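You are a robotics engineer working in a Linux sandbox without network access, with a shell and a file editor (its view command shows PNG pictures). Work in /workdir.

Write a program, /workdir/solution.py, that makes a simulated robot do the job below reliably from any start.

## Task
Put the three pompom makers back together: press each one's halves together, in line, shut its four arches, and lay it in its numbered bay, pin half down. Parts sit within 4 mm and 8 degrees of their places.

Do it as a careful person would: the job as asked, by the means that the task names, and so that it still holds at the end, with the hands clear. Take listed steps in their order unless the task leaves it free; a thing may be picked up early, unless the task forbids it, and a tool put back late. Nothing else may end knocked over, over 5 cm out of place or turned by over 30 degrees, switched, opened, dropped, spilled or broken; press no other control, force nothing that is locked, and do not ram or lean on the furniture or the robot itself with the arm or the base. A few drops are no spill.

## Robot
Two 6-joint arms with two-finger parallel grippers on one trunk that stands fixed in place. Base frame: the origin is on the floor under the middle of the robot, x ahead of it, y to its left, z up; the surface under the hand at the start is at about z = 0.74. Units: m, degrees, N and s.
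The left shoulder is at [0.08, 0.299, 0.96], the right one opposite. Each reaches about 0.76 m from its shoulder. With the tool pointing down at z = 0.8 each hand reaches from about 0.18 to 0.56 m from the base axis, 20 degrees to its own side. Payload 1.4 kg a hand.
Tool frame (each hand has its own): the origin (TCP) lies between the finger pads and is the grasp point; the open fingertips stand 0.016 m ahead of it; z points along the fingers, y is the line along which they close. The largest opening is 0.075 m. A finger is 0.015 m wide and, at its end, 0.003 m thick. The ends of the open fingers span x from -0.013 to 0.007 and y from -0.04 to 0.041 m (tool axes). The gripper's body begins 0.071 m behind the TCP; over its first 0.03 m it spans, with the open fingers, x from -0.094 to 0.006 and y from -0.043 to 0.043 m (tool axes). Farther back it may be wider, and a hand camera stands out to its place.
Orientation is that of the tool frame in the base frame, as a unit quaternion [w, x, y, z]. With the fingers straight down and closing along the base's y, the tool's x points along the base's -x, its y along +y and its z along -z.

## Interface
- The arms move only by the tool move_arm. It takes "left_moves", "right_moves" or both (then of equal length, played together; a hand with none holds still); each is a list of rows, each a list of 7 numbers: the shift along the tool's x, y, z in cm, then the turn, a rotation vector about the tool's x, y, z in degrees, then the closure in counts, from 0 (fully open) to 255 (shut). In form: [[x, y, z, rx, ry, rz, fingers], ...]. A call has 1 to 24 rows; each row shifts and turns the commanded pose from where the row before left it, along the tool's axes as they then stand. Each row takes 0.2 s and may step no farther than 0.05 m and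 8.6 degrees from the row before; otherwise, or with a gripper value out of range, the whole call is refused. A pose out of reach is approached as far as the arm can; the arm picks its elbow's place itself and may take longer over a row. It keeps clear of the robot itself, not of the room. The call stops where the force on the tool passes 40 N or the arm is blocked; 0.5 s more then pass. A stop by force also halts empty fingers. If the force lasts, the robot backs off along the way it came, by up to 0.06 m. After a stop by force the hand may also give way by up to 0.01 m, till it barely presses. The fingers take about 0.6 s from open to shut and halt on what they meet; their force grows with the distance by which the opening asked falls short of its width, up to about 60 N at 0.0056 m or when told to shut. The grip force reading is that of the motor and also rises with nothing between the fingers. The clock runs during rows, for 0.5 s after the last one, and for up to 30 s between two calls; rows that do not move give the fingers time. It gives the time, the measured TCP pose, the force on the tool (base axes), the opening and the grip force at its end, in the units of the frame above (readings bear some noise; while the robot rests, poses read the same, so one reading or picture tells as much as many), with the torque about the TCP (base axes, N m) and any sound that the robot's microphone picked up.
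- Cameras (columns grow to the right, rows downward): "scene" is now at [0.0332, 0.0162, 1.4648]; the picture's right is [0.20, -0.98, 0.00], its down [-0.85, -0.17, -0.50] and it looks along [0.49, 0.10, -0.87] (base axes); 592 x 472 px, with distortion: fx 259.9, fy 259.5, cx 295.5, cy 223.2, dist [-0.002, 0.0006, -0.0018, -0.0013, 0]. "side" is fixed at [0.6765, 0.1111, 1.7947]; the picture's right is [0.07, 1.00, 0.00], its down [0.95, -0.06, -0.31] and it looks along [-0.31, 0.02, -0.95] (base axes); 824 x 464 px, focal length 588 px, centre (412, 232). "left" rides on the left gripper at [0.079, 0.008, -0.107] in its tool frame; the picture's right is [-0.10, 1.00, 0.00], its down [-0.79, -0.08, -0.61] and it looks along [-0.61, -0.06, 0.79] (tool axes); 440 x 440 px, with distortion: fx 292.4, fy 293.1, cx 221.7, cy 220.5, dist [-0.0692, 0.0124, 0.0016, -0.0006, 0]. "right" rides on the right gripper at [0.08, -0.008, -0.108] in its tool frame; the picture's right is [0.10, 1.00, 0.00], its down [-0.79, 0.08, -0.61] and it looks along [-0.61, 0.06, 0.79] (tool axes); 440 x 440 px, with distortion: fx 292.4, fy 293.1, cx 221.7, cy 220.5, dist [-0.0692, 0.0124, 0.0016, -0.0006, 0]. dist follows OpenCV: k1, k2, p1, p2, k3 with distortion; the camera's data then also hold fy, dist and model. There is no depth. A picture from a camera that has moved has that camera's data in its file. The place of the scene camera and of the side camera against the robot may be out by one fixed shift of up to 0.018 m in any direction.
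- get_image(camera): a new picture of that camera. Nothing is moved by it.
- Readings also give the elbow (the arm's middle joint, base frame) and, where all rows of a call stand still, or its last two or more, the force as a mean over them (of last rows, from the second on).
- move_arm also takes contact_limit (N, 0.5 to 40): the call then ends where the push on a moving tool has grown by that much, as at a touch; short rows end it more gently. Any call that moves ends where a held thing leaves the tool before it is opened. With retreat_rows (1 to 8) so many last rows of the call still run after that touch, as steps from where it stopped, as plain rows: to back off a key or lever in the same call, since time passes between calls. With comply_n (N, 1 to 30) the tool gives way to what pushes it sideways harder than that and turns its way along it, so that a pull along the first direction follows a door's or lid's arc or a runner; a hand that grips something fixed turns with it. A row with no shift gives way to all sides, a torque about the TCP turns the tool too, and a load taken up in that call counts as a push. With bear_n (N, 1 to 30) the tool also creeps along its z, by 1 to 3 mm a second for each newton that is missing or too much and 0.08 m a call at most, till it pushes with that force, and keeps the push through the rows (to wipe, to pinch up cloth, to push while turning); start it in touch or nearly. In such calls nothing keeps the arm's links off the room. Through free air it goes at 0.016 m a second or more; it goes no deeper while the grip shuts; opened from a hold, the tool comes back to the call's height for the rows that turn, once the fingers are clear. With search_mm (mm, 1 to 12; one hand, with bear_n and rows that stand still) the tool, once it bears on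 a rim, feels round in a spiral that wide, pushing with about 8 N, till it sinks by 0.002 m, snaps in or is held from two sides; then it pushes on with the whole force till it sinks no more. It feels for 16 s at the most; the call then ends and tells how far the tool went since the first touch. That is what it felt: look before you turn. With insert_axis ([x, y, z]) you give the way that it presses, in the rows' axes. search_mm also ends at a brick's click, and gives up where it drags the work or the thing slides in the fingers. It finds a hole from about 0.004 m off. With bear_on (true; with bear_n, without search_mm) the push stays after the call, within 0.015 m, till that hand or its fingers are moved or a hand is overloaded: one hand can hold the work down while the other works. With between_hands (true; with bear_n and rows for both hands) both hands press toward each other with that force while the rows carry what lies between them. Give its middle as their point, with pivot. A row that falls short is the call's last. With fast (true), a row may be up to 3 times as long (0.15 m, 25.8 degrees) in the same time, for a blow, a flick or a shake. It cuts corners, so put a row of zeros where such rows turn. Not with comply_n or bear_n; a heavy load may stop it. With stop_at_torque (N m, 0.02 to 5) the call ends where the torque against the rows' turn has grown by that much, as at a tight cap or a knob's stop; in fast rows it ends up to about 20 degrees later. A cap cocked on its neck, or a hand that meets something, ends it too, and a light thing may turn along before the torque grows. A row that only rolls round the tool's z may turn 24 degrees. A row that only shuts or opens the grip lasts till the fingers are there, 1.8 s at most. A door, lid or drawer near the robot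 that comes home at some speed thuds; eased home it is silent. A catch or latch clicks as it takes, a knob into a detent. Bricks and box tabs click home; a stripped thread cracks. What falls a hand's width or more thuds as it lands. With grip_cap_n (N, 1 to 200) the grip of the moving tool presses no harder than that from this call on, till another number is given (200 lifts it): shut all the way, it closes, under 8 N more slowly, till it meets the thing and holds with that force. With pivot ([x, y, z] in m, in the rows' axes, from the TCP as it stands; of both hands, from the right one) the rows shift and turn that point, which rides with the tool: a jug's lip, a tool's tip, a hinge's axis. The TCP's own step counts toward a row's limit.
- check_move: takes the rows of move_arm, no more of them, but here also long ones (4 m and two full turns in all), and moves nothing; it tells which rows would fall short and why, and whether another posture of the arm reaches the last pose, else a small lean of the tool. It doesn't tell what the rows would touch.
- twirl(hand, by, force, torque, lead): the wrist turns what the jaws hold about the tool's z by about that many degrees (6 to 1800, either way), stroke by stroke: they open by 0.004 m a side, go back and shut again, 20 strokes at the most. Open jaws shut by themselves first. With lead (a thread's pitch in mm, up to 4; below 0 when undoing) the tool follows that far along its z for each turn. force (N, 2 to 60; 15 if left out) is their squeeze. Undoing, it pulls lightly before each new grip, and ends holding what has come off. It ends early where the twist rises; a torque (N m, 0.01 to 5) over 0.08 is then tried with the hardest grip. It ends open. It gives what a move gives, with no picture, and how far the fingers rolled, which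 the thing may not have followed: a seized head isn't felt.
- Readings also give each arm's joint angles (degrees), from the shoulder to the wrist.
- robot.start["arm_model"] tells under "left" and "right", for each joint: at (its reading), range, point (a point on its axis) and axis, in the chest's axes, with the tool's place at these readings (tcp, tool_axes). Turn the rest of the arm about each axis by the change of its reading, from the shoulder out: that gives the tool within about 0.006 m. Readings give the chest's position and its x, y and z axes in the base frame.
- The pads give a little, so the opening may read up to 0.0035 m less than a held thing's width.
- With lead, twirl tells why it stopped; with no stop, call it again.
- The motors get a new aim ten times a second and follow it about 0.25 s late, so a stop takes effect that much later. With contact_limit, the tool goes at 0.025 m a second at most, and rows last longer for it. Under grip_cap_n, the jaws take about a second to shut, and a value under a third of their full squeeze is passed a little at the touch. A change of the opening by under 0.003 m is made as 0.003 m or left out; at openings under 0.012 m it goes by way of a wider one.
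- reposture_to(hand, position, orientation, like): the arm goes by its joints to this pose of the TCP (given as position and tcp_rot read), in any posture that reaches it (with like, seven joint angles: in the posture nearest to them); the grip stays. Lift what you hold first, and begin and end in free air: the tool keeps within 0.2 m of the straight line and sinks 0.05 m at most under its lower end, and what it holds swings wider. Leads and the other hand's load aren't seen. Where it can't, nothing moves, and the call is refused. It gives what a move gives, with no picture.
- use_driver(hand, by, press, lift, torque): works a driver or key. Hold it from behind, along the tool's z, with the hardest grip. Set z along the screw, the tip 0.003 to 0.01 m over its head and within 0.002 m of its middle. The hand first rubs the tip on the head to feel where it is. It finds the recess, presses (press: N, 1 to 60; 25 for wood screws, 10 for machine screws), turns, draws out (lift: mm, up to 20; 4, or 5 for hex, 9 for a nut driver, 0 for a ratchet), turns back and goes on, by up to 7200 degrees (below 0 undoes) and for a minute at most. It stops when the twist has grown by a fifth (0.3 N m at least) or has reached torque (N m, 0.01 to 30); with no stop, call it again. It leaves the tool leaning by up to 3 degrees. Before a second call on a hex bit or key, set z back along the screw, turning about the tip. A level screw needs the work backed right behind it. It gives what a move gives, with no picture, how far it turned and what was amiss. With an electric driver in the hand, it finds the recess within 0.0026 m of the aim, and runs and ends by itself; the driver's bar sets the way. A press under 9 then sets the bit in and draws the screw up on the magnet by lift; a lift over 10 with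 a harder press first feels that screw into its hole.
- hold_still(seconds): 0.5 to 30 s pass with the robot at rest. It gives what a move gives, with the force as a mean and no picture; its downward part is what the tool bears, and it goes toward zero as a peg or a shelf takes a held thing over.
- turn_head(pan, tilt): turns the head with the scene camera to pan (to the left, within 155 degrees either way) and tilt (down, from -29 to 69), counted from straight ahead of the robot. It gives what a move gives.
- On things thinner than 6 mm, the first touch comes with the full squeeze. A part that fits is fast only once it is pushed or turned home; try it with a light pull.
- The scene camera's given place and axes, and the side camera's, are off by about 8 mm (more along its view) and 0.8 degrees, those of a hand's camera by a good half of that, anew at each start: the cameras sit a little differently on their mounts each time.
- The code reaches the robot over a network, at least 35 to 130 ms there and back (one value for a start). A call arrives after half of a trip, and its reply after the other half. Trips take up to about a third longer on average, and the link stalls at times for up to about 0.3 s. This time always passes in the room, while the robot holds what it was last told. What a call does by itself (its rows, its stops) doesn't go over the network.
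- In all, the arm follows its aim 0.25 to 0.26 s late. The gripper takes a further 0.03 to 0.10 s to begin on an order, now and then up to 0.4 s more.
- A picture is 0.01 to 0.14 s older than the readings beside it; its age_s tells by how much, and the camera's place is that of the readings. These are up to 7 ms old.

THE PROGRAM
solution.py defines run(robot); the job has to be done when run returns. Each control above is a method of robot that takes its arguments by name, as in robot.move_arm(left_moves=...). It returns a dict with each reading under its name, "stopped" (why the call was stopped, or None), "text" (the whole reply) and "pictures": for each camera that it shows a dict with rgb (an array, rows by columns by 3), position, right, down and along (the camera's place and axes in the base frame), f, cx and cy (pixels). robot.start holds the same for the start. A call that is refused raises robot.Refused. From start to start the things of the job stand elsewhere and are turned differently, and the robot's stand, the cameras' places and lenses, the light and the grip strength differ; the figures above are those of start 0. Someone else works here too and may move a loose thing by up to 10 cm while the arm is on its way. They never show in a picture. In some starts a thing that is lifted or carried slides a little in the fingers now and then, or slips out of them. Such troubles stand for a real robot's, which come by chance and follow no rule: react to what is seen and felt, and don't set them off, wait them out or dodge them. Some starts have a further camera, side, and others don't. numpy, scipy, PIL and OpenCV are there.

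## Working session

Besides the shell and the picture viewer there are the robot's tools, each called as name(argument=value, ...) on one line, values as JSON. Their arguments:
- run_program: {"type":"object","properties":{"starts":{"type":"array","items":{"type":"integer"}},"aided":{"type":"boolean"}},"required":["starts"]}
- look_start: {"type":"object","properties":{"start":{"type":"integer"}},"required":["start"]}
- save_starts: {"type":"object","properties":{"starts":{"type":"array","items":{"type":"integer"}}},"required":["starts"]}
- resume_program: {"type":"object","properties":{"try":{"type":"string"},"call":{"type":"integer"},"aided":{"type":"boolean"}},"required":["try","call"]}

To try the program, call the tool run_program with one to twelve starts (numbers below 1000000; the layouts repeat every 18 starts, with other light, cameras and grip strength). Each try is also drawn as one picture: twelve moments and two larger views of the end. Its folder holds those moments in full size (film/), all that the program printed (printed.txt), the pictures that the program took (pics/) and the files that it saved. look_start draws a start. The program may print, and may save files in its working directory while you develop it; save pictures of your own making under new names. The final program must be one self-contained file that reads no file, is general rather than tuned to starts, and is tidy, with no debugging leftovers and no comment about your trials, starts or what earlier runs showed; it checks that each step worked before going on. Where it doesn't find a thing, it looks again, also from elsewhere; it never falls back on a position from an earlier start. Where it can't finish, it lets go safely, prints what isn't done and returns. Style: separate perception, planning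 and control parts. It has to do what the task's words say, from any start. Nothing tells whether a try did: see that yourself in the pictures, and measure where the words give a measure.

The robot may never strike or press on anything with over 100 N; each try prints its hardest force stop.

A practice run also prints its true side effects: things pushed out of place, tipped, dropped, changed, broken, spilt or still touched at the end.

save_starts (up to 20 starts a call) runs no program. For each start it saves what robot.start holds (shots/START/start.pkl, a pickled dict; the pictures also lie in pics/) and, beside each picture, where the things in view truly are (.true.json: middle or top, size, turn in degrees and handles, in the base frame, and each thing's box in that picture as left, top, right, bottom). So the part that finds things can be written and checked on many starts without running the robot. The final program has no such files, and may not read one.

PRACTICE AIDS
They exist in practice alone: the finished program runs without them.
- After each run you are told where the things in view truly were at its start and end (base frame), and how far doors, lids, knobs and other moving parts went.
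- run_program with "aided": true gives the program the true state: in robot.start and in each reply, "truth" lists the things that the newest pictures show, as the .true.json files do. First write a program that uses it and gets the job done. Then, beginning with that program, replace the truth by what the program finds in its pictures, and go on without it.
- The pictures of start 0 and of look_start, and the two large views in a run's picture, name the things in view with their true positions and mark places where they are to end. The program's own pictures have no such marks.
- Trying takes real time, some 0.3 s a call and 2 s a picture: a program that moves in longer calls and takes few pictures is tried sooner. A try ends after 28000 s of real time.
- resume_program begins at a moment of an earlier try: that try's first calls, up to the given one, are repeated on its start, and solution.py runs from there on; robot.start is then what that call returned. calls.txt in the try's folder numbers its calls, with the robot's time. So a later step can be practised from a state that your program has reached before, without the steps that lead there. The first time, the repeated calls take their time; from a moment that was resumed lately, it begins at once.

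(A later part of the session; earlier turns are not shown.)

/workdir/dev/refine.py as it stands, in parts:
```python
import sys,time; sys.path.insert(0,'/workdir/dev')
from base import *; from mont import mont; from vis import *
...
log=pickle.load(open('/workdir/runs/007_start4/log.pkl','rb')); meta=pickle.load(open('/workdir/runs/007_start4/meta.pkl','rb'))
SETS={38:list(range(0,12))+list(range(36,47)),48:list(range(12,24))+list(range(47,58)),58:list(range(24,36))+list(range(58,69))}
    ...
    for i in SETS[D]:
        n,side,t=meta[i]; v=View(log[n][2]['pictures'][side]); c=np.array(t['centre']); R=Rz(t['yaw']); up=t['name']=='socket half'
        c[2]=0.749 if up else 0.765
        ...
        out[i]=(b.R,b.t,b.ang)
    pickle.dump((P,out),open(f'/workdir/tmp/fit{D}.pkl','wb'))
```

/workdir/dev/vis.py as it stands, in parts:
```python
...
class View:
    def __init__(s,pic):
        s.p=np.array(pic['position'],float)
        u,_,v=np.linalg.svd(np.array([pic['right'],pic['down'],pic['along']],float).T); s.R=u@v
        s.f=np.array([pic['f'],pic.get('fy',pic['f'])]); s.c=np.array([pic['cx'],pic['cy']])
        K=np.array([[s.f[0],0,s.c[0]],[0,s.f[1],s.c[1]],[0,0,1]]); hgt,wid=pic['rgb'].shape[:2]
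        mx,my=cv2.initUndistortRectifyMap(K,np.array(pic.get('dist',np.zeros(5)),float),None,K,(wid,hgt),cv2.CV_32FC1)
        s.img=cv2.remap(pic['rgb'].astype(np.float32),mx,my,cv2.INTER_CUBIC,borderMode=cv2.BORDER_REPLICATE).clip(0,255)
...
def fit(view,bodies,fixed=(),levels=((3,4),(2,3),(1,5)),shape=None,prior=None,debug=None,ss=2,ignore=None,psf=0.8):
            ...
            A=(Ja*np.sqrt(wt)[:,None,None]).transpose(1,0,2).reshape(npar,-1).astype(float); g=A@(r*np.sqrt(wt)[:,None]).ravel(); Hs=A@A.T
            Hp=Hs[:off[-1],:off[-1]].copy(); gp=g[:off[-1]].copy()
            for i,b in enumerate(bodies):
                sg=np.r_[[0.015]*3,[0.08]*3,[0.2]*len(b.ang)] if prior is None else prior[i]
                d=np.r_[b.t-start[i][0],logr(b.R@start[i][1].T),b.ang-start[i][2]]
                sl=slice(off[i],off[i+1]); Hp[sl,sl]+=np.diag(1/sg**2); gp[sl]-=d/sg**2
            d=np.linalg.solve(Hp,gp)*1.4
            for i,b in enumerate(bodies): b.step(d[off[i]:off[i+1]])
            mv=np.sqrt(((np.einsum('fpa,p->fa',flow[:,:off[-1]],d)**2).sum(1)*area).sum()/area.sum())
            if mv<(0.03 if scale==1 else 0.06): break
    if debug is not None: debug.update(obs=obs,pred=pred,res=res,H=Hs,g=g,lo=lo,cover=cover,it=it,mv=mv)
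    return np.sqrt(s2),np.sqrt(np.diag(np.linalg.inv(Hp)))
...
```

```bash
mkdir -p /workdir/src; cd /workdir/src; cat > 0_head.py <<'E'
"""Reassembles three pompom makers and lays each in its numbered bay.

Parts of this file: geometry, shapes, perception, calibration, control, planning, job.
Lengths are in metres and angles in radians, unless a name or a comment says otherwise.
Poses are 4 x 4 matrices in the base frame.
"""
from dataclasses import dataclass
from functools import lru_cache
from itertools import product

import cv2
import numpy as np
from scipy import sparse
from scipy.spatial.transform import Rotation

MM = 1e-3
DEG = np.pi / 180
SIZES = (38, 48, 58)
BOARD_TOP = 0.749
TIP = 0.016                     # fingertips ahead of the TCP
MAX_GAP = 0.075


class Setback(Exception):
    """A step did not work; the job looks again and tries anew."""


# =============================================================================================
# Geometry
# =============================================================================================

def rotation(vector):
    return cv2.Rodrigues(np.asarray(vector, float))[0]


def rotation_vector(matrix):
    return Rotation.from_matrix(matrix[:3, :3]).as_rotvec()


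def pose(position=(0, 0, 0), axes=np.eye(3)):
    result = np.eye(4)
    result[:3, :3], result[:3, 3] = axes, position
    return result


def shift(x=0.0, y=0.0, z=0.0):
    return pose((x, y, z))


def turn(x=0.0, y=0.0, z=0.0):
    return pose(axes=rotation((x, y, z)))


def level(x, y, z, yaw):
    return shift(x, y, z) @ turn(z=yaw)


def inverse(a):
    return pose(-a[:3, :3].T @ a[:3, 3], a[:3, :3].T)


def apply(a, points):
    return np.asarray(points, float) @ a[:3, :3].T + a[:3, 3]


def difference(a, b):
    """Shift and rotation vector, in base axes, that take pose a to pose b."""
    return np.r_[b[:3, 3] - a[:3, 3], rotation_vector(b[:3, :3] @ a[:3, :3].T)]


def displaced(a, change):
    return pose(a[:3, 3] + change[:3], rotation(change[3:6]) @ a[:3, :3])


def distance(a, b):
    return np.linalg.norm(a[:3, 3] - b[:3, 3])


def yaw_of(a):
    return np.arctan2(a[1, 0], a[0, 0])


def tilt_of(a):
    return np.arccos(np.clip(a[2, 2], -1, 1))


def levelled(a):
    return level(*a[:3, 3], yaw_of(a))


def wrap(angle, period=2 * np.pi):
    return (angle + period / 2) % period - period / 2


def polar(radius, angle):
    return np.stack([radius * np.cos(angle), radius * np.sin(angle)], -1)


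def tool_down(yaw=0.0, pitch=0.0, roll=0.0):
    """Fingers down, closing along y; pitch leans the hand back, roll leans it to the right."""
    return turn(z=yaw) @ turn(y=-pitch) @ turn(x=roll) @ turn(y=np.pi)

E
cat > 1_shapes.py <<'E'

# =============================================================================================
# Shapes (drawn in millimetres)
# =============================================================================================

HUB, ARCH, STEEL, PRINT, WOOD, FINGER = range(6)
HALF_HEIGHT = 16 * MM           # a half's origin lies in the plane where the halves meet
PIN_LENGTH = 10 * MM
WIDE_OPEN = 169 * DEG
BAY_FLOOR, HOLDER_TOP = 7 * MM, 20.4 * MM
BAY_PLACE = {38: (9 * MM, 74 * MM), 48: (9 * MM, 10 * MM), 58: (9 * MM, -64 * MM)}


@dataclass(frozen=True)
class Mesh:
    """Triangles with a material and a link each; link k > 0 turns about hinges[k - 1]."""
    faces: np.ndarray
    material: np.ndarray
    link: np.ndarray
    hinges: np.ndarray


def build_mesh(pieces, hinges=()):
    counts = [len(faces) for faces, _, _ in pieces]
    return Mesh(np.concatenate([p[0] for p in pieces]) * MM, np.repeat([p[1] for p in pieces], counts),
                np.repeat([p[2] for p in pieces], counts), np.reshape(hinges, (-1, 3)) * MM)


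def loft(rings, endless=False):
    """Outward-facing triangles between successive closed rings."""
    rings = np.asarray(rings, float)
    k, n, _ = rings.shape
    i, j = np.meshgrid(np.arange(k if endless else k - 1), np.arange(n), indexing="ij")
    a, b, c, d = i * n + j, i * n + (j + 1) % n, (i + 1) % k * n + (j + 1) % n, (i + 1) % k * n + j
    corners = np.concatenate([np.stack([a, b, c], -1), np.stack([a, c, d], -1)])
    faces = [rings.reshape(-1, 3)[corners.reshape(-1, 3)]]
    for ring in () if endless else (rings[0], rings[-1][::-1]):
        faces.append(np.stack([np.roll(ring, -1, 0), ring, np.broadcast_to(ring.mean(0), ring.shape)], 1))
    faces = np.concatenate(faces)
    return faces if np.linalg.det(faces).sum() > 0 else faces[:, ::-1]


def at_height(outline, z):
    return np.c_[outline, np.full(len(outline), z)]


def lathe(profile, x=0.0, sides=14):
    around = np.arange(sides) * 2 * np.pi / sides
    return loft([at_height(polar(radius, around) + (x, 0), z) for radius, z in profile])


def wall(xs, inner, outer, bottom, top):
    return loft([[(x, a, bottom), (x, b, bottom), (x, b, top), (x, a, top)]
                 for x, a, b in np.broadcast(xs, inner, outer)])


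def block(low, high, cells):
    faces = []
    for k, (side, order) in product(range(3), ((high, 1), (low, -1))):
        i, j = (k + 1) % 3, (k + 2) % 3
        grid = np.full((cells[i] + 1, cells[j] + 1, 3), float(side[k]))
        grid[..., i] = np.linspace(low[i], high[i], cells[i] + 1)[:, None]
        grid[..., j] = np.linspace(low[j], high[j], cells[j] + 1)
        a, b, c, d = grid[:-1, :-1], grid[1:, :-1], grid[1:, 1:], grid[:-1, 1:]
        both = np.concatenate([np.stack([a, b, c], 2), np.stack([a, c, d], 2)])
        faces.append(both.reshape(-1, 3, 3)[:, ::order])
    return np.concatenate(faces)


def hinge_reach(size):
    """From the middle of a maker to a hinge."""
    return (size / 2 + 10) * MM


def disc_width(size):
    return 0.746 * size * MM


def hub_faces(size):
    """One end of the bar and one side of the pierced disc."""
    h = hinge_reach(size) / MM
    width = np.r_[np.linspace(0.133 * size, 5.25, 9), 4.7, 3.15, 0.8]
    faces = [wall(np.r_[np.linspace(0, h, 9), h + 2.4, h + 4.2, h + 5.25], -width, width, 0, 3)]
    for first, middle, last in ((10, 50, 70), (70, 90, 110), (110, 130, 170)):
        around = np.linspace(first, last, 13) * DEG
        rim = polar(size * (0.373 - 0.0175 * (1 - np.abs(np.cos(6 * around))) ** 1.5), around)
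        rim = np.r_[rim, rim[-1:] * 0.75, rim[-1:] * 0.5, [[0, 0]], rim[:1] * 0.5, rim[:1] * 0.75]
        centre = polar(0.258 * size, middle * DEG)
        hole = centre + 0.056 * size * (rim - centre) / np.linalg.norm(rim - centre, axis=1)[:, None]
        rings = [at_height(rim, 0.4), at_height(rim, 2.55), at_height(hole, 2.55), at_height(hole, 0.4)]
        faces.append(loft(rings, endless=True))
    return np.concatenate(faces)


def arch_faces(size):
    """A shut arch: the trough, the arm to the hinge at +x, the barrel and the catch."""
    h, outer, inner = hinge_reach(size) / MM, size / 2 + 0.58, 0.198 * size
    across = polar(1, np.linspace(0, np.pi, 11)).round(9)
    across = np.sign(across) * np.abs(across) ** 0.35
    profile = np.r_[across * ((outer - inner) / 2, 7.55), across[::-1] * ((outer - inner) / 2 - 2.1, 6.55)]
    profile += (outer + inner) / 2, 8.3
    trough = loft([np.c_[polar(profile[:, 0], a) + (0, 0.52), profile[:, 1]] for a in np.linspace(0, np.pi, 17)])
    catch_x = np.r_[np.linspace(inner, h - 6.3, 5), h + np.array([-3.5, 0.5, 4.8, 9.9])]
    catch_y = np.r_[[0.62] * 5, 4.9, 5.5, 4.65, 6.8]
    catch = wall(catch_x, catch_y, catch_y + np.r_[[2.3] * 5, [1.7] * 4], 3.8, 15.35)
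    arm = wall(np.linspace(-h, -inner, 6), 0.62, 2.92, 3.8, 15.35)
    return np.concatenate([trough, catch, arm, lathe([(4.95, 3.8), (4.95, 15.35)], -h)]) * (-1, -1, 1)


def half_pieces(size, socket, first_link=1):
    h = hinge_reach(size) / MM
    pieces = [(lathe([(6.4, 2.9), (5, 5.5), (3.65, 16)]), HUB, 0), (lathe([(3.5, -0.05), (3.5, 0.1)], sides=8), PRINT, 0)]
    if not socket:
        pieces.append((lathe([(1.35, 16), (1.35, 24.3), (0.7, 25.3)], sides=8), STEEL, 0))
    for link, sign in enumerate((1, -1), first_link):
        pieces += [(hub_faces(size) * (sign, sign, 1), HUB, 0), (arch_faces(size) * (sign, sign, 1), ARCH, link),
                   (lathe([(2, -0.2), (2, 16.05)], sign * h, 10), STEEL, 0)]
    if socket:
        return [(((0, 0, 16) + faces * (1, 1, -1))[:, ::-1], material, link) for faces, material, link in pieces]
    return [(faces - (0, 0, 16), material, link) for faces, material, link in pieces]


@lru_cache(None)
def part_mesh(size, kind):
    """A "pin" half, a "socket" half or a whole "maker". An arch's angle is 0 when shut."""
    h = hinge_reach(size) / MM
    hinges = [(h, 0, 0), (-h, 0, 0)]
    if kind == "maker":
        return build_mesh(half_pieces(size, False) + half_pieces(size, True, 3), hinges * 2)
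    return build_mesh(half_pieces(size, kind == "socket"), hinges)


@lru_cache(None)
def holder_mesh():
    top, floor, pieces, edge = HOLDER_TOP / MM, BAY_FLOOR / MM, [], 107
    for number, size in enumerate(SIZES):
        x, y = np.divide(BAY_PLACE[size], MM)
        near, far, right, left = x - size / 2 - 23.1, x + size / 2 + 23.1, y - size / 2 - 2.3, y + size / 2 + 2.3
        pieces += [(block((-69, left, 0), (69, edge, top), (8, 1, 2)), WOOD, 0),
                   (block((-69, right, 0), (near, left, top), (2, 3, 2)), WOOD, 0),
                   (block((far, right, 0), (69, left, top), (1, 3, 2)), WOOD, 0),
                   (block((near, right, 0), (far, left, floor), (8, 5, 1)), HUB, 0),
                   (block((-65.6, y - 18.1, top), (-47.2, y + 18.1, top + 0.1), (4, 6, 1)), ARCH + number, 0)]
        edge = right
    return build_mesh(pieces + [(block((-69, -107, 0), (69, edge, top), (8, 1, 2)), WOOD, 0)])


def finger_mesh(gap):
    """The two wedge-shaped fingers in the tool frame."""
    z = np.r_[16, 15, 13, 10, np.linspace(5, -50, 12)]
    rounding = np.r_[4.45, 2.2, 0.7, [0] * 13]
    front = np.interp(z, (-50, 16), (10.6, 8.2)) - rounding
    back = np.interp(z, (-50, 16), (-51.6, -5.25)) + rounding
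    thick = np.interp(z, (-50, -20, 0, 13, 16), (19, 7.4, 3.35, 2.05, 0.4))
    one = loft([[(a, 0, h), ((2 * a + b) / 3, 0, h), ((a + 2 * b) / 3, 0, h), (b, 0, h), (b, t, h), (a, t, h), (a, t / 2, h)]
                for a, b, t, h in zip(front, back, thick, z)]) + (0, gap / MM / 2, 0)
    return build_mesh([(one, FINGER, 0), ((one * (1, -1, 1))[:, ::-1], FINGER, 0)])


def box_corners(xs, ys, zs):
    return np.array(list(product(xs, ys, zs)), float) * MM


class Body:
    """A mesh at a pose, with the angles of its arches."""

    def __init__(self, mesh, place, angles=()):
        self.mesh, self.pose, self.angles = mesh, place.copy(), np.array(angles, float)

    def at(self, place):
        return Body(self.mesh, place, self.angles)

    def faces(self):
        faces = self.mesh.faces.copy()
        for link, (angle, hinge) in enumerate(zip(self.angles, self.mesh.hinges), 1):
            own = self.mesh.link == link
            faces[own] = (faces[own] - hinge) @ rotation((0, 0, angle)).T + hinge
        return apply(self.pose, faces)

    def motion(self, points, links):
        """How points on these links move with shift, rotation and arch angles."""
        rates = np.zeros((len(points), 6 + len(self.angles), 3))
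        rates[:, :3] = np.eye(3)
        rates[:, 3:6] = np.cross(np.eye(3), (points - self.pose[:3, 3])[:, None])
        for link, hinge in enumerate(apply(self.pose, self.mesh.hinges), 1):
            rates[links == link, 5 + link] = np.cross(self.pose[:3, 2], points[links == link] - hinge)
        return rates

    def change_from(self, other):
        return np.r_[difference(other.pose, self.pose), self.angles - other.angles]

    def changed(self, change):
        return Body(self.mesh, displaced(self.pose, change), self.angles + change[6:])

E
cat > 2_fit.py <<'E'

# =============================================================================================
# Perception: fitting shapes to a picture
# =============================================================================================

OPPONENT = np.float32([[0.33, 0.33, 0.33], [1, 0, -1], [-0.5, 1, -0.5]])
COARSE_TO_FINE = ((6, 6), (3, 6), (2, 4), (1, 10))        # pixel size, iterations
NEAR_TO_FINE = ((3, 4), (2, 3), (1, 10))


def blur(image, sigma):
    return cv2.GaussianBlur(image, (0, 0), sigma)


def camera_pose(picture):
    u, _, v = np.linalg.svd(np.array([picture["right"], picture["down"], picture["along"]], float).T)
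    return pose(picture["position"], u @ v)


class View:
    """An undistorted picture with its camera and the pixels that are of use."""

    def __init__(self, picture, camera):
        self.camera = camera
        self.focal = np.array([picture["f"], picture.get("fy", picture["f"])])
        self.centre = np.array([picture["cx"], picture["cy"]])
        lens = np.array([[self.focal[0], 0, self.centre[0]], [0, self.focal[1], self.centre[1]], [0, 0, 1]])
        self.size = np.array(picture["rgb"].shape[1::-1])
        maps = cv2.initUndistortRectifyMap(lens, np.array(picture.get("dist", [0] * 5), float), None, lens,
                                           tuple(self.size), cv2.CV_32FC1)
        self.image = cv2.remap(np.float32(picture["rgb"]), *maps, cv2.INTER_CUBIC, None, cv2.BORDER_REPLICATE).clip(0, 255)
        self.usable = cv2.remap(np.ones(self.image.shape[:2], np.float32), *maps, cv2.INTER_NEAREST)
        self.fingers = []

    def project(self, points):
        local = apply(inverse(self.camera), points)
        depth = np.maximum(local[..., 2:], 1e-3)
        return local[..., :2] / depth * self.focal + self.centre, depth[..., 0]

    def hide(self, corners):
        """Leaves out whatever lies behind the convex solid with these corners."""
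        steps = np.linspace(0, 1, 6)[:, None, None, None]
        pixels, depth = self.project((corners[:, None] * steps + corners * (1 - steps)).reshape(-1, 3))
        if (depth > 0.015).sum() > 2:
            cv2.fillConvexPoly(self.usable, cv2.convexHull(np.int32(pixels[depth > 0.015])), 0)


def rasterise(pixels, depth, width, height):
    """Index of the nearest triangle (-1 for none) and its inverse depth at each pixel."""
    def spans(first, count):
        return np.arange(count.sum()) - np.repeat(np.cumsum(count) - count - first, count)

    def safe(divisor):
        return np.where(np.abs(divisor) < 1e-9, 1e-9, divisor)

    def whole(values, limit):
        return np.clip(np.ceil(values), 0, limit).astype(int)

    top = whole(pixels[..., 1].min(1), height)
    rows = whole(pixels[..., 1].max(1), height) - top
    face, y = np.repeat(np.arange(len(pixels)), rows), spans(top, rows)
    a = pixels[face]
    b = np.roll(a, 1, 1)
    along = (y[:, None] - a[..., 1]) / safe(b[..., 1] - a[..., 1])
    crossing, x = (along >= 0) & (along <= 1), a[..., 0] + along * (b[..., 0] - a[..., 0])
    left = whole(np.where(crossing, x, 1e9).min(1), width)
    count = np.maximum(whole(np.where(crossing, x, -1e9).max(1), width) - left, 0)
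    corners = np.dstack([pixels, 1 / depth])
    normal = np.cross(corners[:, 1] - corners[:, 0], corners[:, 2] - corners[:, 0])
    slope = -normal[:, :2] / safe(normal[:, 2:])
    offset = corners[:, 0, 2] - (slope * pixels[:, 0]).sum(1)
    x = spans(left, count)
    nearness = np.repeat(offset[face] + slope[face, 1] * y, count) + np.repeat(slope[face, 0], count) * x
    keys = (np.clip(nearness, 0, 1e3) * 1e5).astype(np.int64) << 16 | np.repeat(face + 1, count)
    buffer = np.zeros(width * height, np.int64)
    np.maximum.at(buffer, np.repeat(y * width, count) + x, keys)
    buffer = buffer.reshape(height, width)
    return (buffer & 65535) - 1, (buffer >> 16) * 1e-5


class Patch:
    """The part of a view around some bodies, at a given pixel size."""

    def __init__(self, view, bodies, scale):
        pixels, depth = view.project(np.concatenate([body.faces()[:, 0] for body in bodies]))
        pixels, margin = pixels[depth > 0.02], 10 + 4 * scale
        if not len(pixels):
            raise Setback("the thing is behind the camera")
        self.view, self.scale = view, scale
        self.corner = np.clip(pixels.min(0) - margin, 0, view.size).astype(int)
        self.width, self.height = (np.clip(pixels.max(0) + margin, 0, view.size).astype(int) - self.corner) // scale
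        if min(self.width, self.height) < 4:
            raise Setback("the thing is out of view")
        window = np.s_[self.corner[1]:self.corner[1] + self.height * scale, self.corner[0]:self.corner[0] + self.width * scale]
        self.image = blur(self.shrink(view.image[window]), 0.55 if scale == 1 else 0.9)
        self.usable = self.shrink(view.usable[window])
        self.softness = 0.8 if scale == 1 else 1.0

    def shrink(self, image):
        return cv2.resize(image, (self.width, self.height), interpolation=cv2.INTER_AREA)


class Rendering:
    """Bodies drawn into a patch at twice its resolution, in the colours that the patch shows there."""

    def __init__(self, patch, bodies):
        self.patch, self.bodies = patch, bodies
        self._draw()
        self._paint()

    def _draw(self):
        patch, view = self.patch, self.patch.view
        faces = np.concatenate([body.faces() for body in self.bodies])
        normals = np.cross(faces[:, 1] - faces[:, 0], faces[:, 2] - faces[:, 0])
        pixels, depth = view.project(faces)
        facing = np.flatnonzero(((normals * (faces[:, 0] - view.camera[:3, 3])).sum(1) < -1e-14) & (depth.min(1) > 0.02))
        samples = (pixels[facing] - patch.corner + 0.5) * 2 / patch.scale - 0.5
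        ids, self.nearness = rasterise(samples, depth[facing], 2 * patch.width, 2 * patch.height)
        shown = np.bincount(ids.ravel() + 1, minlength=len(facing) + 1)[1:] > 0
        if shown.sum() < 10:
            raise Setback("the thing is out of view")
        self.ids = np.r_[0, np.cumsum(shown)][ids + 1]
        shown = facing[shown]
        self.centres = faces[shown].mean(1)
        self.normals = normals[shown] / np.linalg.norm(normals[shown], axis=1)[:, None]
        self.owner = np.repeat(np.arange(len(self.bodies)), [len(body.mesh.faces) for body in self.bodies])[shown]
        self.material = np.concatenate([body.mesh.material for body in self.bodies])[shown]
        self.link = np.concatenate([body.mesh.link for body in self.bodies])[shown]

    def _paint(self):
        """Faces of one material that lie near each other and face the same way share their colour."""
        patch, fine = self.patch, self.patch.scale == 1
        cover = blur(patch.shrink(np.float32(self.ids > 0)), patch.softness)
        bare, reach = ((cover < 0.04) * patch.usable)[..., None], 2.0 if fine else 5.0
        self.background = ((blur(patch.image * bare, reach) + 0.003 * blur(patch.image * bare, 10) + 1e-6 * patch.image.mean((0, 1)))
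                           / (blur(bare, reach) + 0.003 * blur(bare, 10) + 1e-6)[..., None])
        rows, columns = np.nonzero(self.ids)
        face, pixel = self.ids[rows, columns] - 1, rows // 2 * patch.width + columns // 2
        gather = sparse.csr_matrix((patch.usable.ravel()[pixel] + np.float32(1e-4), (face, pixel)),
                                   shape=(len(self.centres), patch.width * patch.height))
        traits = np.float32(np.c_[self.normals / (0.3 if fine else 0.8), (self.centres - self.centres.mean(0)) / (0.015 if fine else 0.06)])
        kinds = self.material + 8 * self.owner
        share = []
        for kind in np.unique(kinds):
            own = np.flatnonzero(kinds == kind)
            norm = (traits[own] ** 2).sum(1) / 2
            likeness = np.exp(traits[own] @ traits[own].T - norm[:, None] - norm) + 1e-4
            share.append((own, likeness / (likeness @ np.asarray(gather[own].sum(1)))))
        self.colours, residual = np.zeros((len(self.centres) + 1, 3), np.float32), patch.image
        for _ in range(3):
            sums = gather @ residual.reshape(-1, 3)
            for own, weights in share:
                self.colours[own + 1] = (self.colours[own + 1] + weights @ sums[own]).clip(0, 255)
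            self.image = blur(patch.shrink(self.colours[self.ids]), patch.softness) + (1 - cover)[..., None] * self.background
            residual = patch.image - self.image

    def zone(self, owners, material=None):
        """How far each usable pixel is covered by these bodies."""
        chosen = np.isin(self.owner, owners) & (True if material is None else self.material == material)
        return self.patch.shrink(np.float32(np.r_[False, chosen][self.ids])) * self.patch.usable

    def sensitivity(self, count):
        """Change of each pixel's opponent colours with each freedom of the first bodies."""
        patch, view = self.patch, self.patch.view
        rates = []
        for index, body in enumerate(self.bodies[:count]):
            rates.append(body.motion(self.centres, self.link) * (self.owner == index)[:, None, None])
        rates = np.concatenate(rates, 1) @ view.camera[:3, :3]
        local = apply(inverse(view.camera), self.centres)[:, None]
        flow = np.float32((rates[..., :2] - rates[..., 2:] * local[..., :2] / local[..., 2:]) / local[..., 2:] * view.focal / patch.scale)
        total = 0
        for axis, (down, right) in enumerate(((0, 1), (1, 0))):
            y, x = np.nonzero(self.ids[:2 * patch.height - down, :2 * patch.width - right] != self.ids[down:, right:])
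            a, b, behind = self.ids[y, x], self.ids[y + down, x + right], self.background[y // 2, x // 2]
            step = np.where(a[:, None] > 0, self.colours[a], behind) - np.where(b[:, None] > 0, self.colours[b], behind)
            front = np.where(self.nearness[y, x] > self.nearness[y + down, x + right], a, b) - 1
            change = flow[front, :, axis, None] * (step @ OPPONENT.T)[:, None] / 4
            pixel = np.r_[y // 2 * patch.width + x // 2, (y + down) // 2 * patch.width + (x + right) // 2]
            spread = sparse.csr_matrix((np.ones(len(pixel), np.float32), (pixel, np.tile(np.arange(len(a)), 2))),
                                       shape=(patch.width * patch.height, len(a)))
            total = total + spread @ change.reshape(len(a), flow.shape[1] * 3)
        total = blur(total.reshape(patch.height, patch.width, -1), patch.softness)
        return total.reshape(patch.width * patch.height, -1, 3), flow

    def agreement(self, owner):
        """Share of the picture's fine structure around a body that the rendering explains, and the pixels that took part."""
        near = (blur(self.zone([owner]), 1.5) > 0.08) & (blur(self.patch.usable, 1.5) > 0.9)
        seen, drawn = (((image - blur(image, 2.5)) @ OPPONENT.T)[near] for image in (blur(self.patch.image, 0.7), blur(self.image, 0.7)))
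        return float((seen * drawn).sum() / np.sqrt((seen ** 2).sum() * (drawn ** 2).sum() + 1e-9)), int(near.sum())


@dataclass
class Fit:
    body: Body
    covariance: np.ndarray
    agreement: float
    pixels: int


def freedom(body, shift_by=0.015, turn_by=0.08, swing_by=0.2):
    return np.r_[[shift_by] * 3, [turn_by] * 3, [swing_by] * len(body.angles)]


def fit_bodies(view, guesses, still=(), stages=COARSE_TO_FINE, freedoms=None):
    """Moves the guessed bodies, as far as their freedoms allow, till their rendering matches the view."""
    freedoms = freedoms or [freedom(body) for body in guesses]
    stiffness, ends = np.concatenate(freedoms) ** -2.0, np.cumsum([len(f) for f in freedoms])
    bodies = list(guesses)
    for scale, iterations in stages:
        patch = Patch(view, bodies, scale)
        for _ in range(iterations):
            drawn = Rendering(patch, bodies + list(still) + view.fingers)
            slopes, flow = drawn.sensitivity(len(bodies))
            residual = (patch.image - drawn.image) @ OPPONENT.T
            if scale == 1:
                residual -= 0.8 * blur(residual, 4)
            active = np.flatnonzero(blur(drawn.zone(range(len(bodies))), 1.3) * patch.usable > 0.02)
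            if len(active) < 20:
                raise Setback("the thing is hidden")
            gain = 1 / (blur(np.maximum(patch.image, drawn.image).mean(2), 2).ravel()[active] + 40)
            misfit = ((residual.reshape(-1, 3)[active] * gain[:, None]) ** 2).sum(1)
            noise = np.percentile(misfit, 75) + 1e-6
            weight = gain * np.sqrt(patch.usable.ravel()[active] / (1 + misfit / (noise * (6 if scale == 1 else 20))) / (10 * noise))
            rows = np.float64(slopes[active] * weight[:, None, None]).transpose(1, 0, 2).reshape(len(stiffness), -1)
            strayed = np.concatenate([body.change_from(guess) for body, guess in zip(bodies, guesses)])
            covariance = np.linalg.inv(rows @ rows.T + np.diag(stiffness))
            step = 1.4 * covariance @ (rows @ (residual.reshape(-1, 3)[active] * weight[:, None]).ravel() - stiffness * strayed)
            bodies = [body.changed(change) for body, change in zip(bodies, np.split(step, ends))]
            moved = np.linalg.norm(np.einsum("fpa,p->fa", flow, step), axis=1)[drawn.owner < len(bodies)]
            if np.sqrt(np.mean(moved ** 2)) < (0.03 if scale == 1 else 0.06):
                break
    return [Fit(body, covariance[end - len(free):end, end - len(free):end], *drawn.agreement(index))
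            for index, (body, free, end) in enumerate(zip(bodies, freedoms, ends))]

E
cat > 4_calib.py <<'E'

# =============================================================================================
# Calibration: where the hands and their cameras truly are
# =============================================================================================

MOVING_JOINTS = [0, 1, 3, 4, 5, 6]
EASY_POSTURE = np.array([0, 20, 90, 60, 90, 0]) * DEG


class ArmModel:
    """Kinematics of one arm, as read and as corrected by the errors estimated so far."""

    OFFSETS, GAINS, BASE, CAMERA = slice(0, 6), slice(6, 12), slice(12, 18), slice(18, 24)
    SPREAD = np.r_[np.array([1.5, 2, 2, 4, 2.5, 2.5]) * DEG, [0.002, 0.008, 0.008, 0.01, 0.005, 0.003],
                   [0.015] * 3, [0.5 * DEG] * 3, [0.005] * 3, [0.5 * DEG] * 3]

    def __init__(self, start, side):
        model = start["arm_model"][side]
        chest = pose(start["chest position"], np.array(start["chest axes"]).T)
        self.rest = np.array(model["at"])[MOVING_JOINTS] * DEG
        self.limits = np.array(model["range"])[MOVING_JOINTS] * DEG
        self.points = apply(chest, np.array(model["point"])[MOVING_JOINTS])
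        self.axes = np.array(model["axis"])[MOVING_JOINTS] @ chest[:3, :3].T
        self.axes /= np.linalg.norm(self.axes, axis=1)[:, None]
        self.tool_at_rest = chest @ pose(model["tcp"], Rotation.from_matrix(np.array(model["tool_axes"]).T).as_matrix())
        self.errors = np.zeros(len(self.SPREAD))
        self.given_mount = np.eye(4)

    def forward(self, joints, true=True):
        """Pose of the tool and its rates of change with the joints."""
        errors = self.errors * true
        chain = displaced(pose(self.points[0]), errors[self.BASE]) @ pose(-self.points[0])
        swings = joints - self.rest + errors[self.OFFSETS] + errors[self.GAINS] * (joints - EASY_POSTURE)
        axes, points = np.empty((6, 3)), np.empty((6, 3))
        for i, (axis, point) in enumerate(zip(self.axes, self.points)):
            axes[i], points[i] = chain[:3, :3] @ axis, apply(chain, point)
            swing = rotation(axis * swings[i])
            chain = chain @ pose(point - swing @ point, swing)
        tool = chain @ self.tool_at_rest
        return tool, np.r_[np.cross(axes, tool[:3, 3] - points).T, axes.T]

    def tool(self, joints, true=True):
        return self.forward(joints, true)[0]

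    def solve(self, goal, seed, true=True):
        """Joints for a tool pose, or None where it is out of reach."""
        joints = np.array(seed, float)
        for _ in range(25):
            tool, rates = self.forward(joints, true)
            error = difference(tool, goal)
            if np.abs(error).max() < 2e-5:
                return joints
            step = np.linalg.solve(rates.T @ rates + 1e-5 * np.eye(6), rates.T @ error)
            joints = np.clip(joints + step * min(1, 0.5 / np.abs(step).max()), *self.limits.T)
        return None

    def ease(self, joints):
        """How far the joints are from their limits and the elbow from stretched."""
        return min(np.min(joints - self.limits[:, 0]), np.min(self.limits[:, 1] - joints), (joints[2] - 25 * DEG) / 2)

    def mount(self):
        return displaced(self.given_mount, self.errors[self.CAMERA])

    def camera(self, joints):
        return self.tool(joints) @ self.mount()

    def sensitivity(self, joints, point):
        """How a point fixed to the camera shifts and turns with each error."""
        def about(centre):
            return np.block([[np.eye(3), np.cross(np.eye(3), point - centre).T], [np.zeros((3, 3)), np.eye(3)]])

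        tool, rates = self.forward(joints)
        rates = about(tool[:3, 3]) @ rates
        return np.c_[rates, rates * (joints - EASY_POSTURE), about(self.points[0]),
                     about(apply(tool, self.mount()[:3, 3])) @ np.kron(np.eye(2), tool[:3, :3])]


class Calibration:
    """Kalman filter over both arms' errors and the poses of things that lie still on the board."""

    PLAY = np.r_[[0.6 * MM] * 3, 0.4 * DEG, 0.4 * DEG, 0.3 * DEG]
    LYING = np.array([0.05, 0.05, 0.5 * MM, 0.25 * DEG, 0.25 * DEG, 0.5])
    GATE = 25

    def __init__(self, arms):
        self.arms, self.landmarks = list(arms), {}
        self.covariance = np.diag(np.tile(ArmModel.SPREAD, len(self.arms)) ** 2)

    def _arm_slot(self, arm):
        return self.arms.index(arm) * len(arm.SPREAD) + np.arange(len(arm.SPREAD))

    def _landmark_slot(self, name):
        return len(self.arms) * len(ArmModel.SPREAD) + 6 * list(self.landmarks).index(name) + np.arange(6)

    def forget(self, name):
        if name in self.landmarks:
            slot = self._landmark_slot(name)
            self.covariance = np.delete(np.delete(self.covariance, slot, 0), slot, 1)
            del self.landmarks[name]

    def _update(self, measure, noise):
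        """Iterated update; measure() gives the misfit and its rates of change with the state."""
        errors, landmarks = [arm.errors for arm in self.arms], dict(self.landmarks)

        def settle(change):
            for arm, before in zip(self.arms, errors):
                arm.errors = before + change[self._arm_slot(arm)]
            for name, before in landmarks.items():
                self.landmarks[name] = displaced(before, change[self._landmark_slot(name)])

        change = np.zeros(len(self.covariance))
        for _ in range(3):
            misfit, rates = measure()
            surprise = misfit - rates @ change
            weight = np.linalg.inv(rates @ self.covariance @ rates.T + noise)
            gain = self.covariance @ rates.T @ weight
            change = -gain @ surprise
            settle(change)
        if surprise @ weight @ surprise > self.GATE:
            settle(0 * change)
            return False
        self.covariance = self.covariance - gain @ rates @ self.covariance
        self.covariance = (self.covariance + self.covariance.T) / 2
        return True

    def see_fingers(self, arm, tip_in_camera):
        """Takes in where the camera sees the point between the fingertips."""
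        def measure():
            mount = arm.mount()
            rates = np.zeros((3, len(self.covariance)))
            rates[:, self._arm_slot(arm)[arm.CAMERA]] = np.c_[np.eye(3), np.cross(np.eye(3), mount[:3, :3] @ tip_in_camera).T]
            return apply(mount, tip_in_camera) - (0, 0, TIP), rates

        return self._update(measure, np.eye(3) * (0.4 * MM) ** 2)

    def see_lying(self, arm, joints, name, in_camera, covariance, height):
        """Takes in a sighting of a thing that should lie level with its origin at this height; gives its pose."""
        def measure():
            seen = arm.camera(joints) @ in_camera
            rates = np.zeros((6, len(self.covariance)))
            rates[:, self._arm_slot(arm)] = arm.sensitivity(joints, seen[:3, 3])
            rates[:, self._landmark_slot(name)] = -np.eye(6)
            return difference(self.landmarks[name], seen), rates

        slot = self._arm_slot(arm)
        self.covariance[slot, slot] += (0.01 * arm.SPREAD) ** 2
        noise = 2 * covariance[:6, :6] + np.diag(self.PLAY ** 2)
        if name not in self.landmarks or not self._update(measure, noise):
            self.forget(name)
            seen = arm.camera(joints) @ in_camera
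            self.landmarks[name] = level(*seen[:2, 3], height, yaw_of(seen))
            self.covariance = np.pad(self.covariance, (0, 6))
            self.covariance[-6:, -6:] = np.diag(self.LYING ** 2)
            if not self._update(measure, noise):
                self.forget(name)
        return arm.camera(joints) @ in_camera

E
cat > ../dev/build.py <<'E'
import glob
open('/workdir/dev/pom.py','w').write(''.join(open(f).read() for f in sorted(glob.glob('/workdir/src/*.py'))).rstrip()+'\n')
E
cd ..; python dev/build.py; cat > tmp/t.py <<'E'
import sys,time,pickle; sys.path.insert(0,'/workdir/dev')
from pom import *
from refine import log,meta,SETS,joints,qmat
np.set_printoptions(precision=1,suppress=True,linewidth=170)
st=log[0][2]; arms={s:ArmModel(st,s) for s in('left','right')}; cal=Calibration(arms.values())
BODY=np.r_[box_corners((7,),(-100,100),(-47,-80)),box_corners((-40,),(-100,100),(-77,-80))]
def view_of(s,pic,q0):
    a=arms[s]; q=a.solve(camera_pose(pic)@inverse(a.given_mount),q0,False); v=View(pic,a.camera(q)); v.hide(apply(a.tool(q),BODY)); return v,q
for s,a in arms.items():
    a.given_mount=inverse(a.tool(a.rest,False))@camera_pose(st['pictures'][s])
    v,q=view_of(s,st['pictures'][s],a.rest); b=Body(finger_mesh(.075),a.tool(q))
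    f,=fit_bodies(v,[b],freedoms=[freedom(b,.006,.3*DEG)]); print(s,f.agreement,cal.see_fingers(a,apply(inverse(v.camera)@f.body.pose,(0,0,TIP))),a.errors[18:21]*1000)
F={}
for D in SETS:
    for i,x in pickle.load(open(f'tmp/fit{D}.pkl','rb'))[1].items(): F[i]=(D,x)
for i in [0,6,4,12,13,18,20,24,26,31,34,36,41,39,47,52,54,58,63,66,60,42,48,57]:
    n,s,t=meta[i]; D,(R,p,ang)=F[i]; pic=log[n][2]['pictures'][s]; v,q=view_of(s,pic,joints(n,s)[0]); a=arms[s]
    v.fingers=[Body(finger_mesh(.075),a.tool(q))]
    up=t['name']=='socket half'; g=Body(part_mesh(D,'socket' if up else 'pin'),v.camera@inverse(camera_pose(pic))@pose(p,R),ang)
    g=g.changed(np.r_[np.random.randn(3)*.004,np.random.randn(3)*.02,.03,-.03])
    t0=time.time(); f,=fit_bodies(v,[g]); dt=time.time()-t0
    f2,=fit_bodies(v,[Body(part_mesh(D,'pin' if up else 'socket'),shift(z=.016 if up else -.016)@f.body.pose,ang)],stages=NEAR_TO_FINE)
    T=level(*t['centre'][:2],.749 if up else .765,t['yaw']*DEG); name=(D,up)
    pre=difference(cal.landmarks[name],f.body.pose) if name in cal.landmarks else np.zeros(6)
    P=cal.see_lying(a,q,name,inverse(v.camera)@f.body.pose,f.covariance,T[2,3]); k=np.r_[[1000]*3,[57.3]*3]
    print(i,s[0],f'{dt:.2f} {f.agreement:.2f} {f2.agreement:.2f}',f.pixels,'pre',pre*k,'post',difference(T,P)*k,name in cal.landmarks,np.sqrt(np.diag(f.covariance))[:6]*k)
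E
export OMP_NUM_THREADS=1 OPENBLAS_NUM_THREADS=1; python tmp/t.py
```

```text
Traceback (most recent call last):
  File "/workdir/tmp/t.py", line 3, in <module>
    from refine import log,meta,SETS,joints,qmat
ImportError: cannot import name 'joints' from 'refine' (/workdir/dev/refine.py)
```

```bash
cd /workdir; sed -i 's/from refine import/from calib import/' tmp/t.py; export OMP_NUM_THREADS=1 OPENBLAS_NUM_THREADS=1; python tmp/t.py
```

```text
left 0.94538813829422 True [4.  0.8 1.8]
right 0.9297502040863037 True [-4.   4.6  5.7]
0 l 0.24 0.95 0.67 8389 pre [0. 0. 0. 0. 0. 0.] post [ 5.  -1.5  0.   0.   0.   1.7] True [0.  0.  0.1 0.1 0.1 0. ]
6 l 0.29 0.96 0.74 7332 pre [ 3.1 -0.4  0.3 -0.4  1.4  0.3] post [ 8.   1.4 -0.1 -0.2  0.2  0. ] True [0.  0.  0.1 0.1 0.1 0. ]
4 l 0.45 0.94 0.74 8803 pre [ 1.1 -1.4 -1.5  0.2 -0.7 -0.3] post [ 8.2  0.3 -0.5  0.1 -0.4  0. ] True [0.  0.  0.1 0.1 0.1 0. ]
12 l 0.31 0.93 0.65 9205 pre [0. 0. 0. 0. 0. 0.] post [ 8.1  5.  -0.1  0.3  0.  -0.1] True [0.  0.  0.1 0.2 0.1 0. ]
13 l 0.39 0.92 0.62 9723 pre [ 0.8 -0.6 -2.5  0.2 -0.9  0.3] post [ 8.   4.9 -1.2  0.3 -0.5  0.6] True [0.  0.  0.1 0.2 0.1 0. ]
18 l 0.28 0.93 0.71 10415 pre [-0.3 -0.9 -0.6  0.2  0.1 -0.1] post [ 8.4  4.3 -0.3  0.3 -0.1  0.4] True [0.  0.  0.1 0.1 0.1 0. ]
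20 l 0.24 0.90 0.60 9875 pre [-1.9 -2.9  0.6 -0.5  0.6 -0.4] post [ 6.6  3.1  0.1 -0.1  0.3  0.3] True [0.1 0.1 0.  0.1 0.1 0.1]
24 l 0.48 0.93 0.65 10664 pre [0. 0. 0. 0. 0. 0.] post [7.1 2.7 0.4 0.2 0.2 0.4] True [0.  0.  0.1 0.1 0.1 0. ]
26 l 0.38 0.83 0.63 11835 pre [-0.   0.2 -1.4 -0.3  1.1  0.4] post [ 7.2  2.6 -0.5 -0.1  0.7  0.5] True [0.  0.1 0.1 0.1 0.1 0. ]
31 l 0.58 0.89 0.61 15335 pre [ 0.4 -1.2  0.3  0.4 -0.9 -0.3] post [ 7.4  1.5  0.2  0.4 -0.6 -0. ] True [0.  0.  0.  0.1 0.1 0. ]
34 l 0.57 0.91 0.68 14034 pre [ 1.2  1.6  0.5 -0.2  0.9  0.2] post [ 8.6  1.9  0.2 -0.1  0.8  0.1] True [0.  0.  0.1 0.1 0.1 0. ]
36 r 0.28 0.87 0.78 7469 pre [0. 0. 0. 0. 0. 0.] post [18.4  3.5  0.  -0.1  0.1 -1.6] True [0.1 0.1 0.2 0.4 0.2 0.1]
41 r 0.24 0.86 0.78 8580 pre [ 0.8  1.2  4.8  0.4  1.2 -0.2] post [22.9  0.4  0.3 -0.2  0.3 -1.8] True [0.  0.1 0.1 0.4 0.1 0.1]
39 r 0.41 0.81 0.69 9425 pre [ 0.4 -0.4  0.6  0.1  0.2  0.2] post [23.2  0.3  0.2  0.   0.1 -1.6] True [0.  0.1 0.1 0.4 0.1 0.1]
47 r 0.26 0.81 0.64 9723 pre [0. 0. 0. 0. 0. 0.] post [21.1  8.8 -0.1  0.3 -0.6 -0.8] True [0.1 0.1 0.2 0.1 0.3 0.1]
52 r 0.20 0.84 0.67 11659 pre [ 1.4 -1.2  1.1  0.   0.1 -0.6] post [22.3  5.8  0.4  0.  -0.1 -1.3] True [0.1 0.  0.1 0.1 0.2 0.1]
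54 r 0.20 0.88 0.67 9139 pre [-1.4  2.1  1.3  0.5 -0.   0.6] post [19.9  5.4  0.6 -0.  -0.2 -0.2] True [0.1 0.1 0.1 0.1 0.1 0.1]
58 r 0.30 0.83 0.61 11820 pre [0. 0. 0. 0. 0. 0.] post [20.9  1.3 -0.9 -0.6  0.  -0.7] True [0.1 0.1 0.1 0.2 0.1 0.1]
63 r 0.28 0.84 0.67 16222 pre [-0.1  0.5  0.7 -0.1  0.3 -0.1] post [21.2  1.7  0.1 -0.2  0.2 -0.7] True [0.  0.  0.  0.2 0.1 0.1]
66 r 0.29 0.88 0.61 12154 pre [ 0.5  2.4  0.2 -0.4 -0.2  0.7] post [20.1  2.5 -0.1 -0.5  0.1 -0.1] True [0.1 0.1 0.  0.1 0.  0.1]
60 r 0.25 0.89 0.57 7051 pre [-0.7  2.2 -3.4  0.9  0.7  0.1] post [19.8  4.1 -0.5  0.1  0.1  0. ] True [0.3 0.1 0.1 0.1 0.1 0.1]
42 r 0.25 0.84 0.69 10603 pre [ 1.5  1.2  0.5 -0.5 -0.1  0.5] post [21.2  4.9  0.3 -0.5 -0.  -0. ] True [0.  0.1 0.1 0.2 0.1 0.1]
48 r 0.23 0.84 0.54 7477 pre [ 0.1 -1.7 -0.3  0.1  0.2  0. ] post [18.5  4.1  0.1  0.2  0.   0.2] True [0.1 0.2 0.2 0.1 0.2 0.1]
57 r 0.33 0.86 0.61 11466 pre [-0.2 -0.6  0.5  0.1 -0.   0.6] post [18.4  4.5  0.5  0.2 -0.1  0.7] True [0.1 0.  0.1 0.1 0.1 0.1]
```

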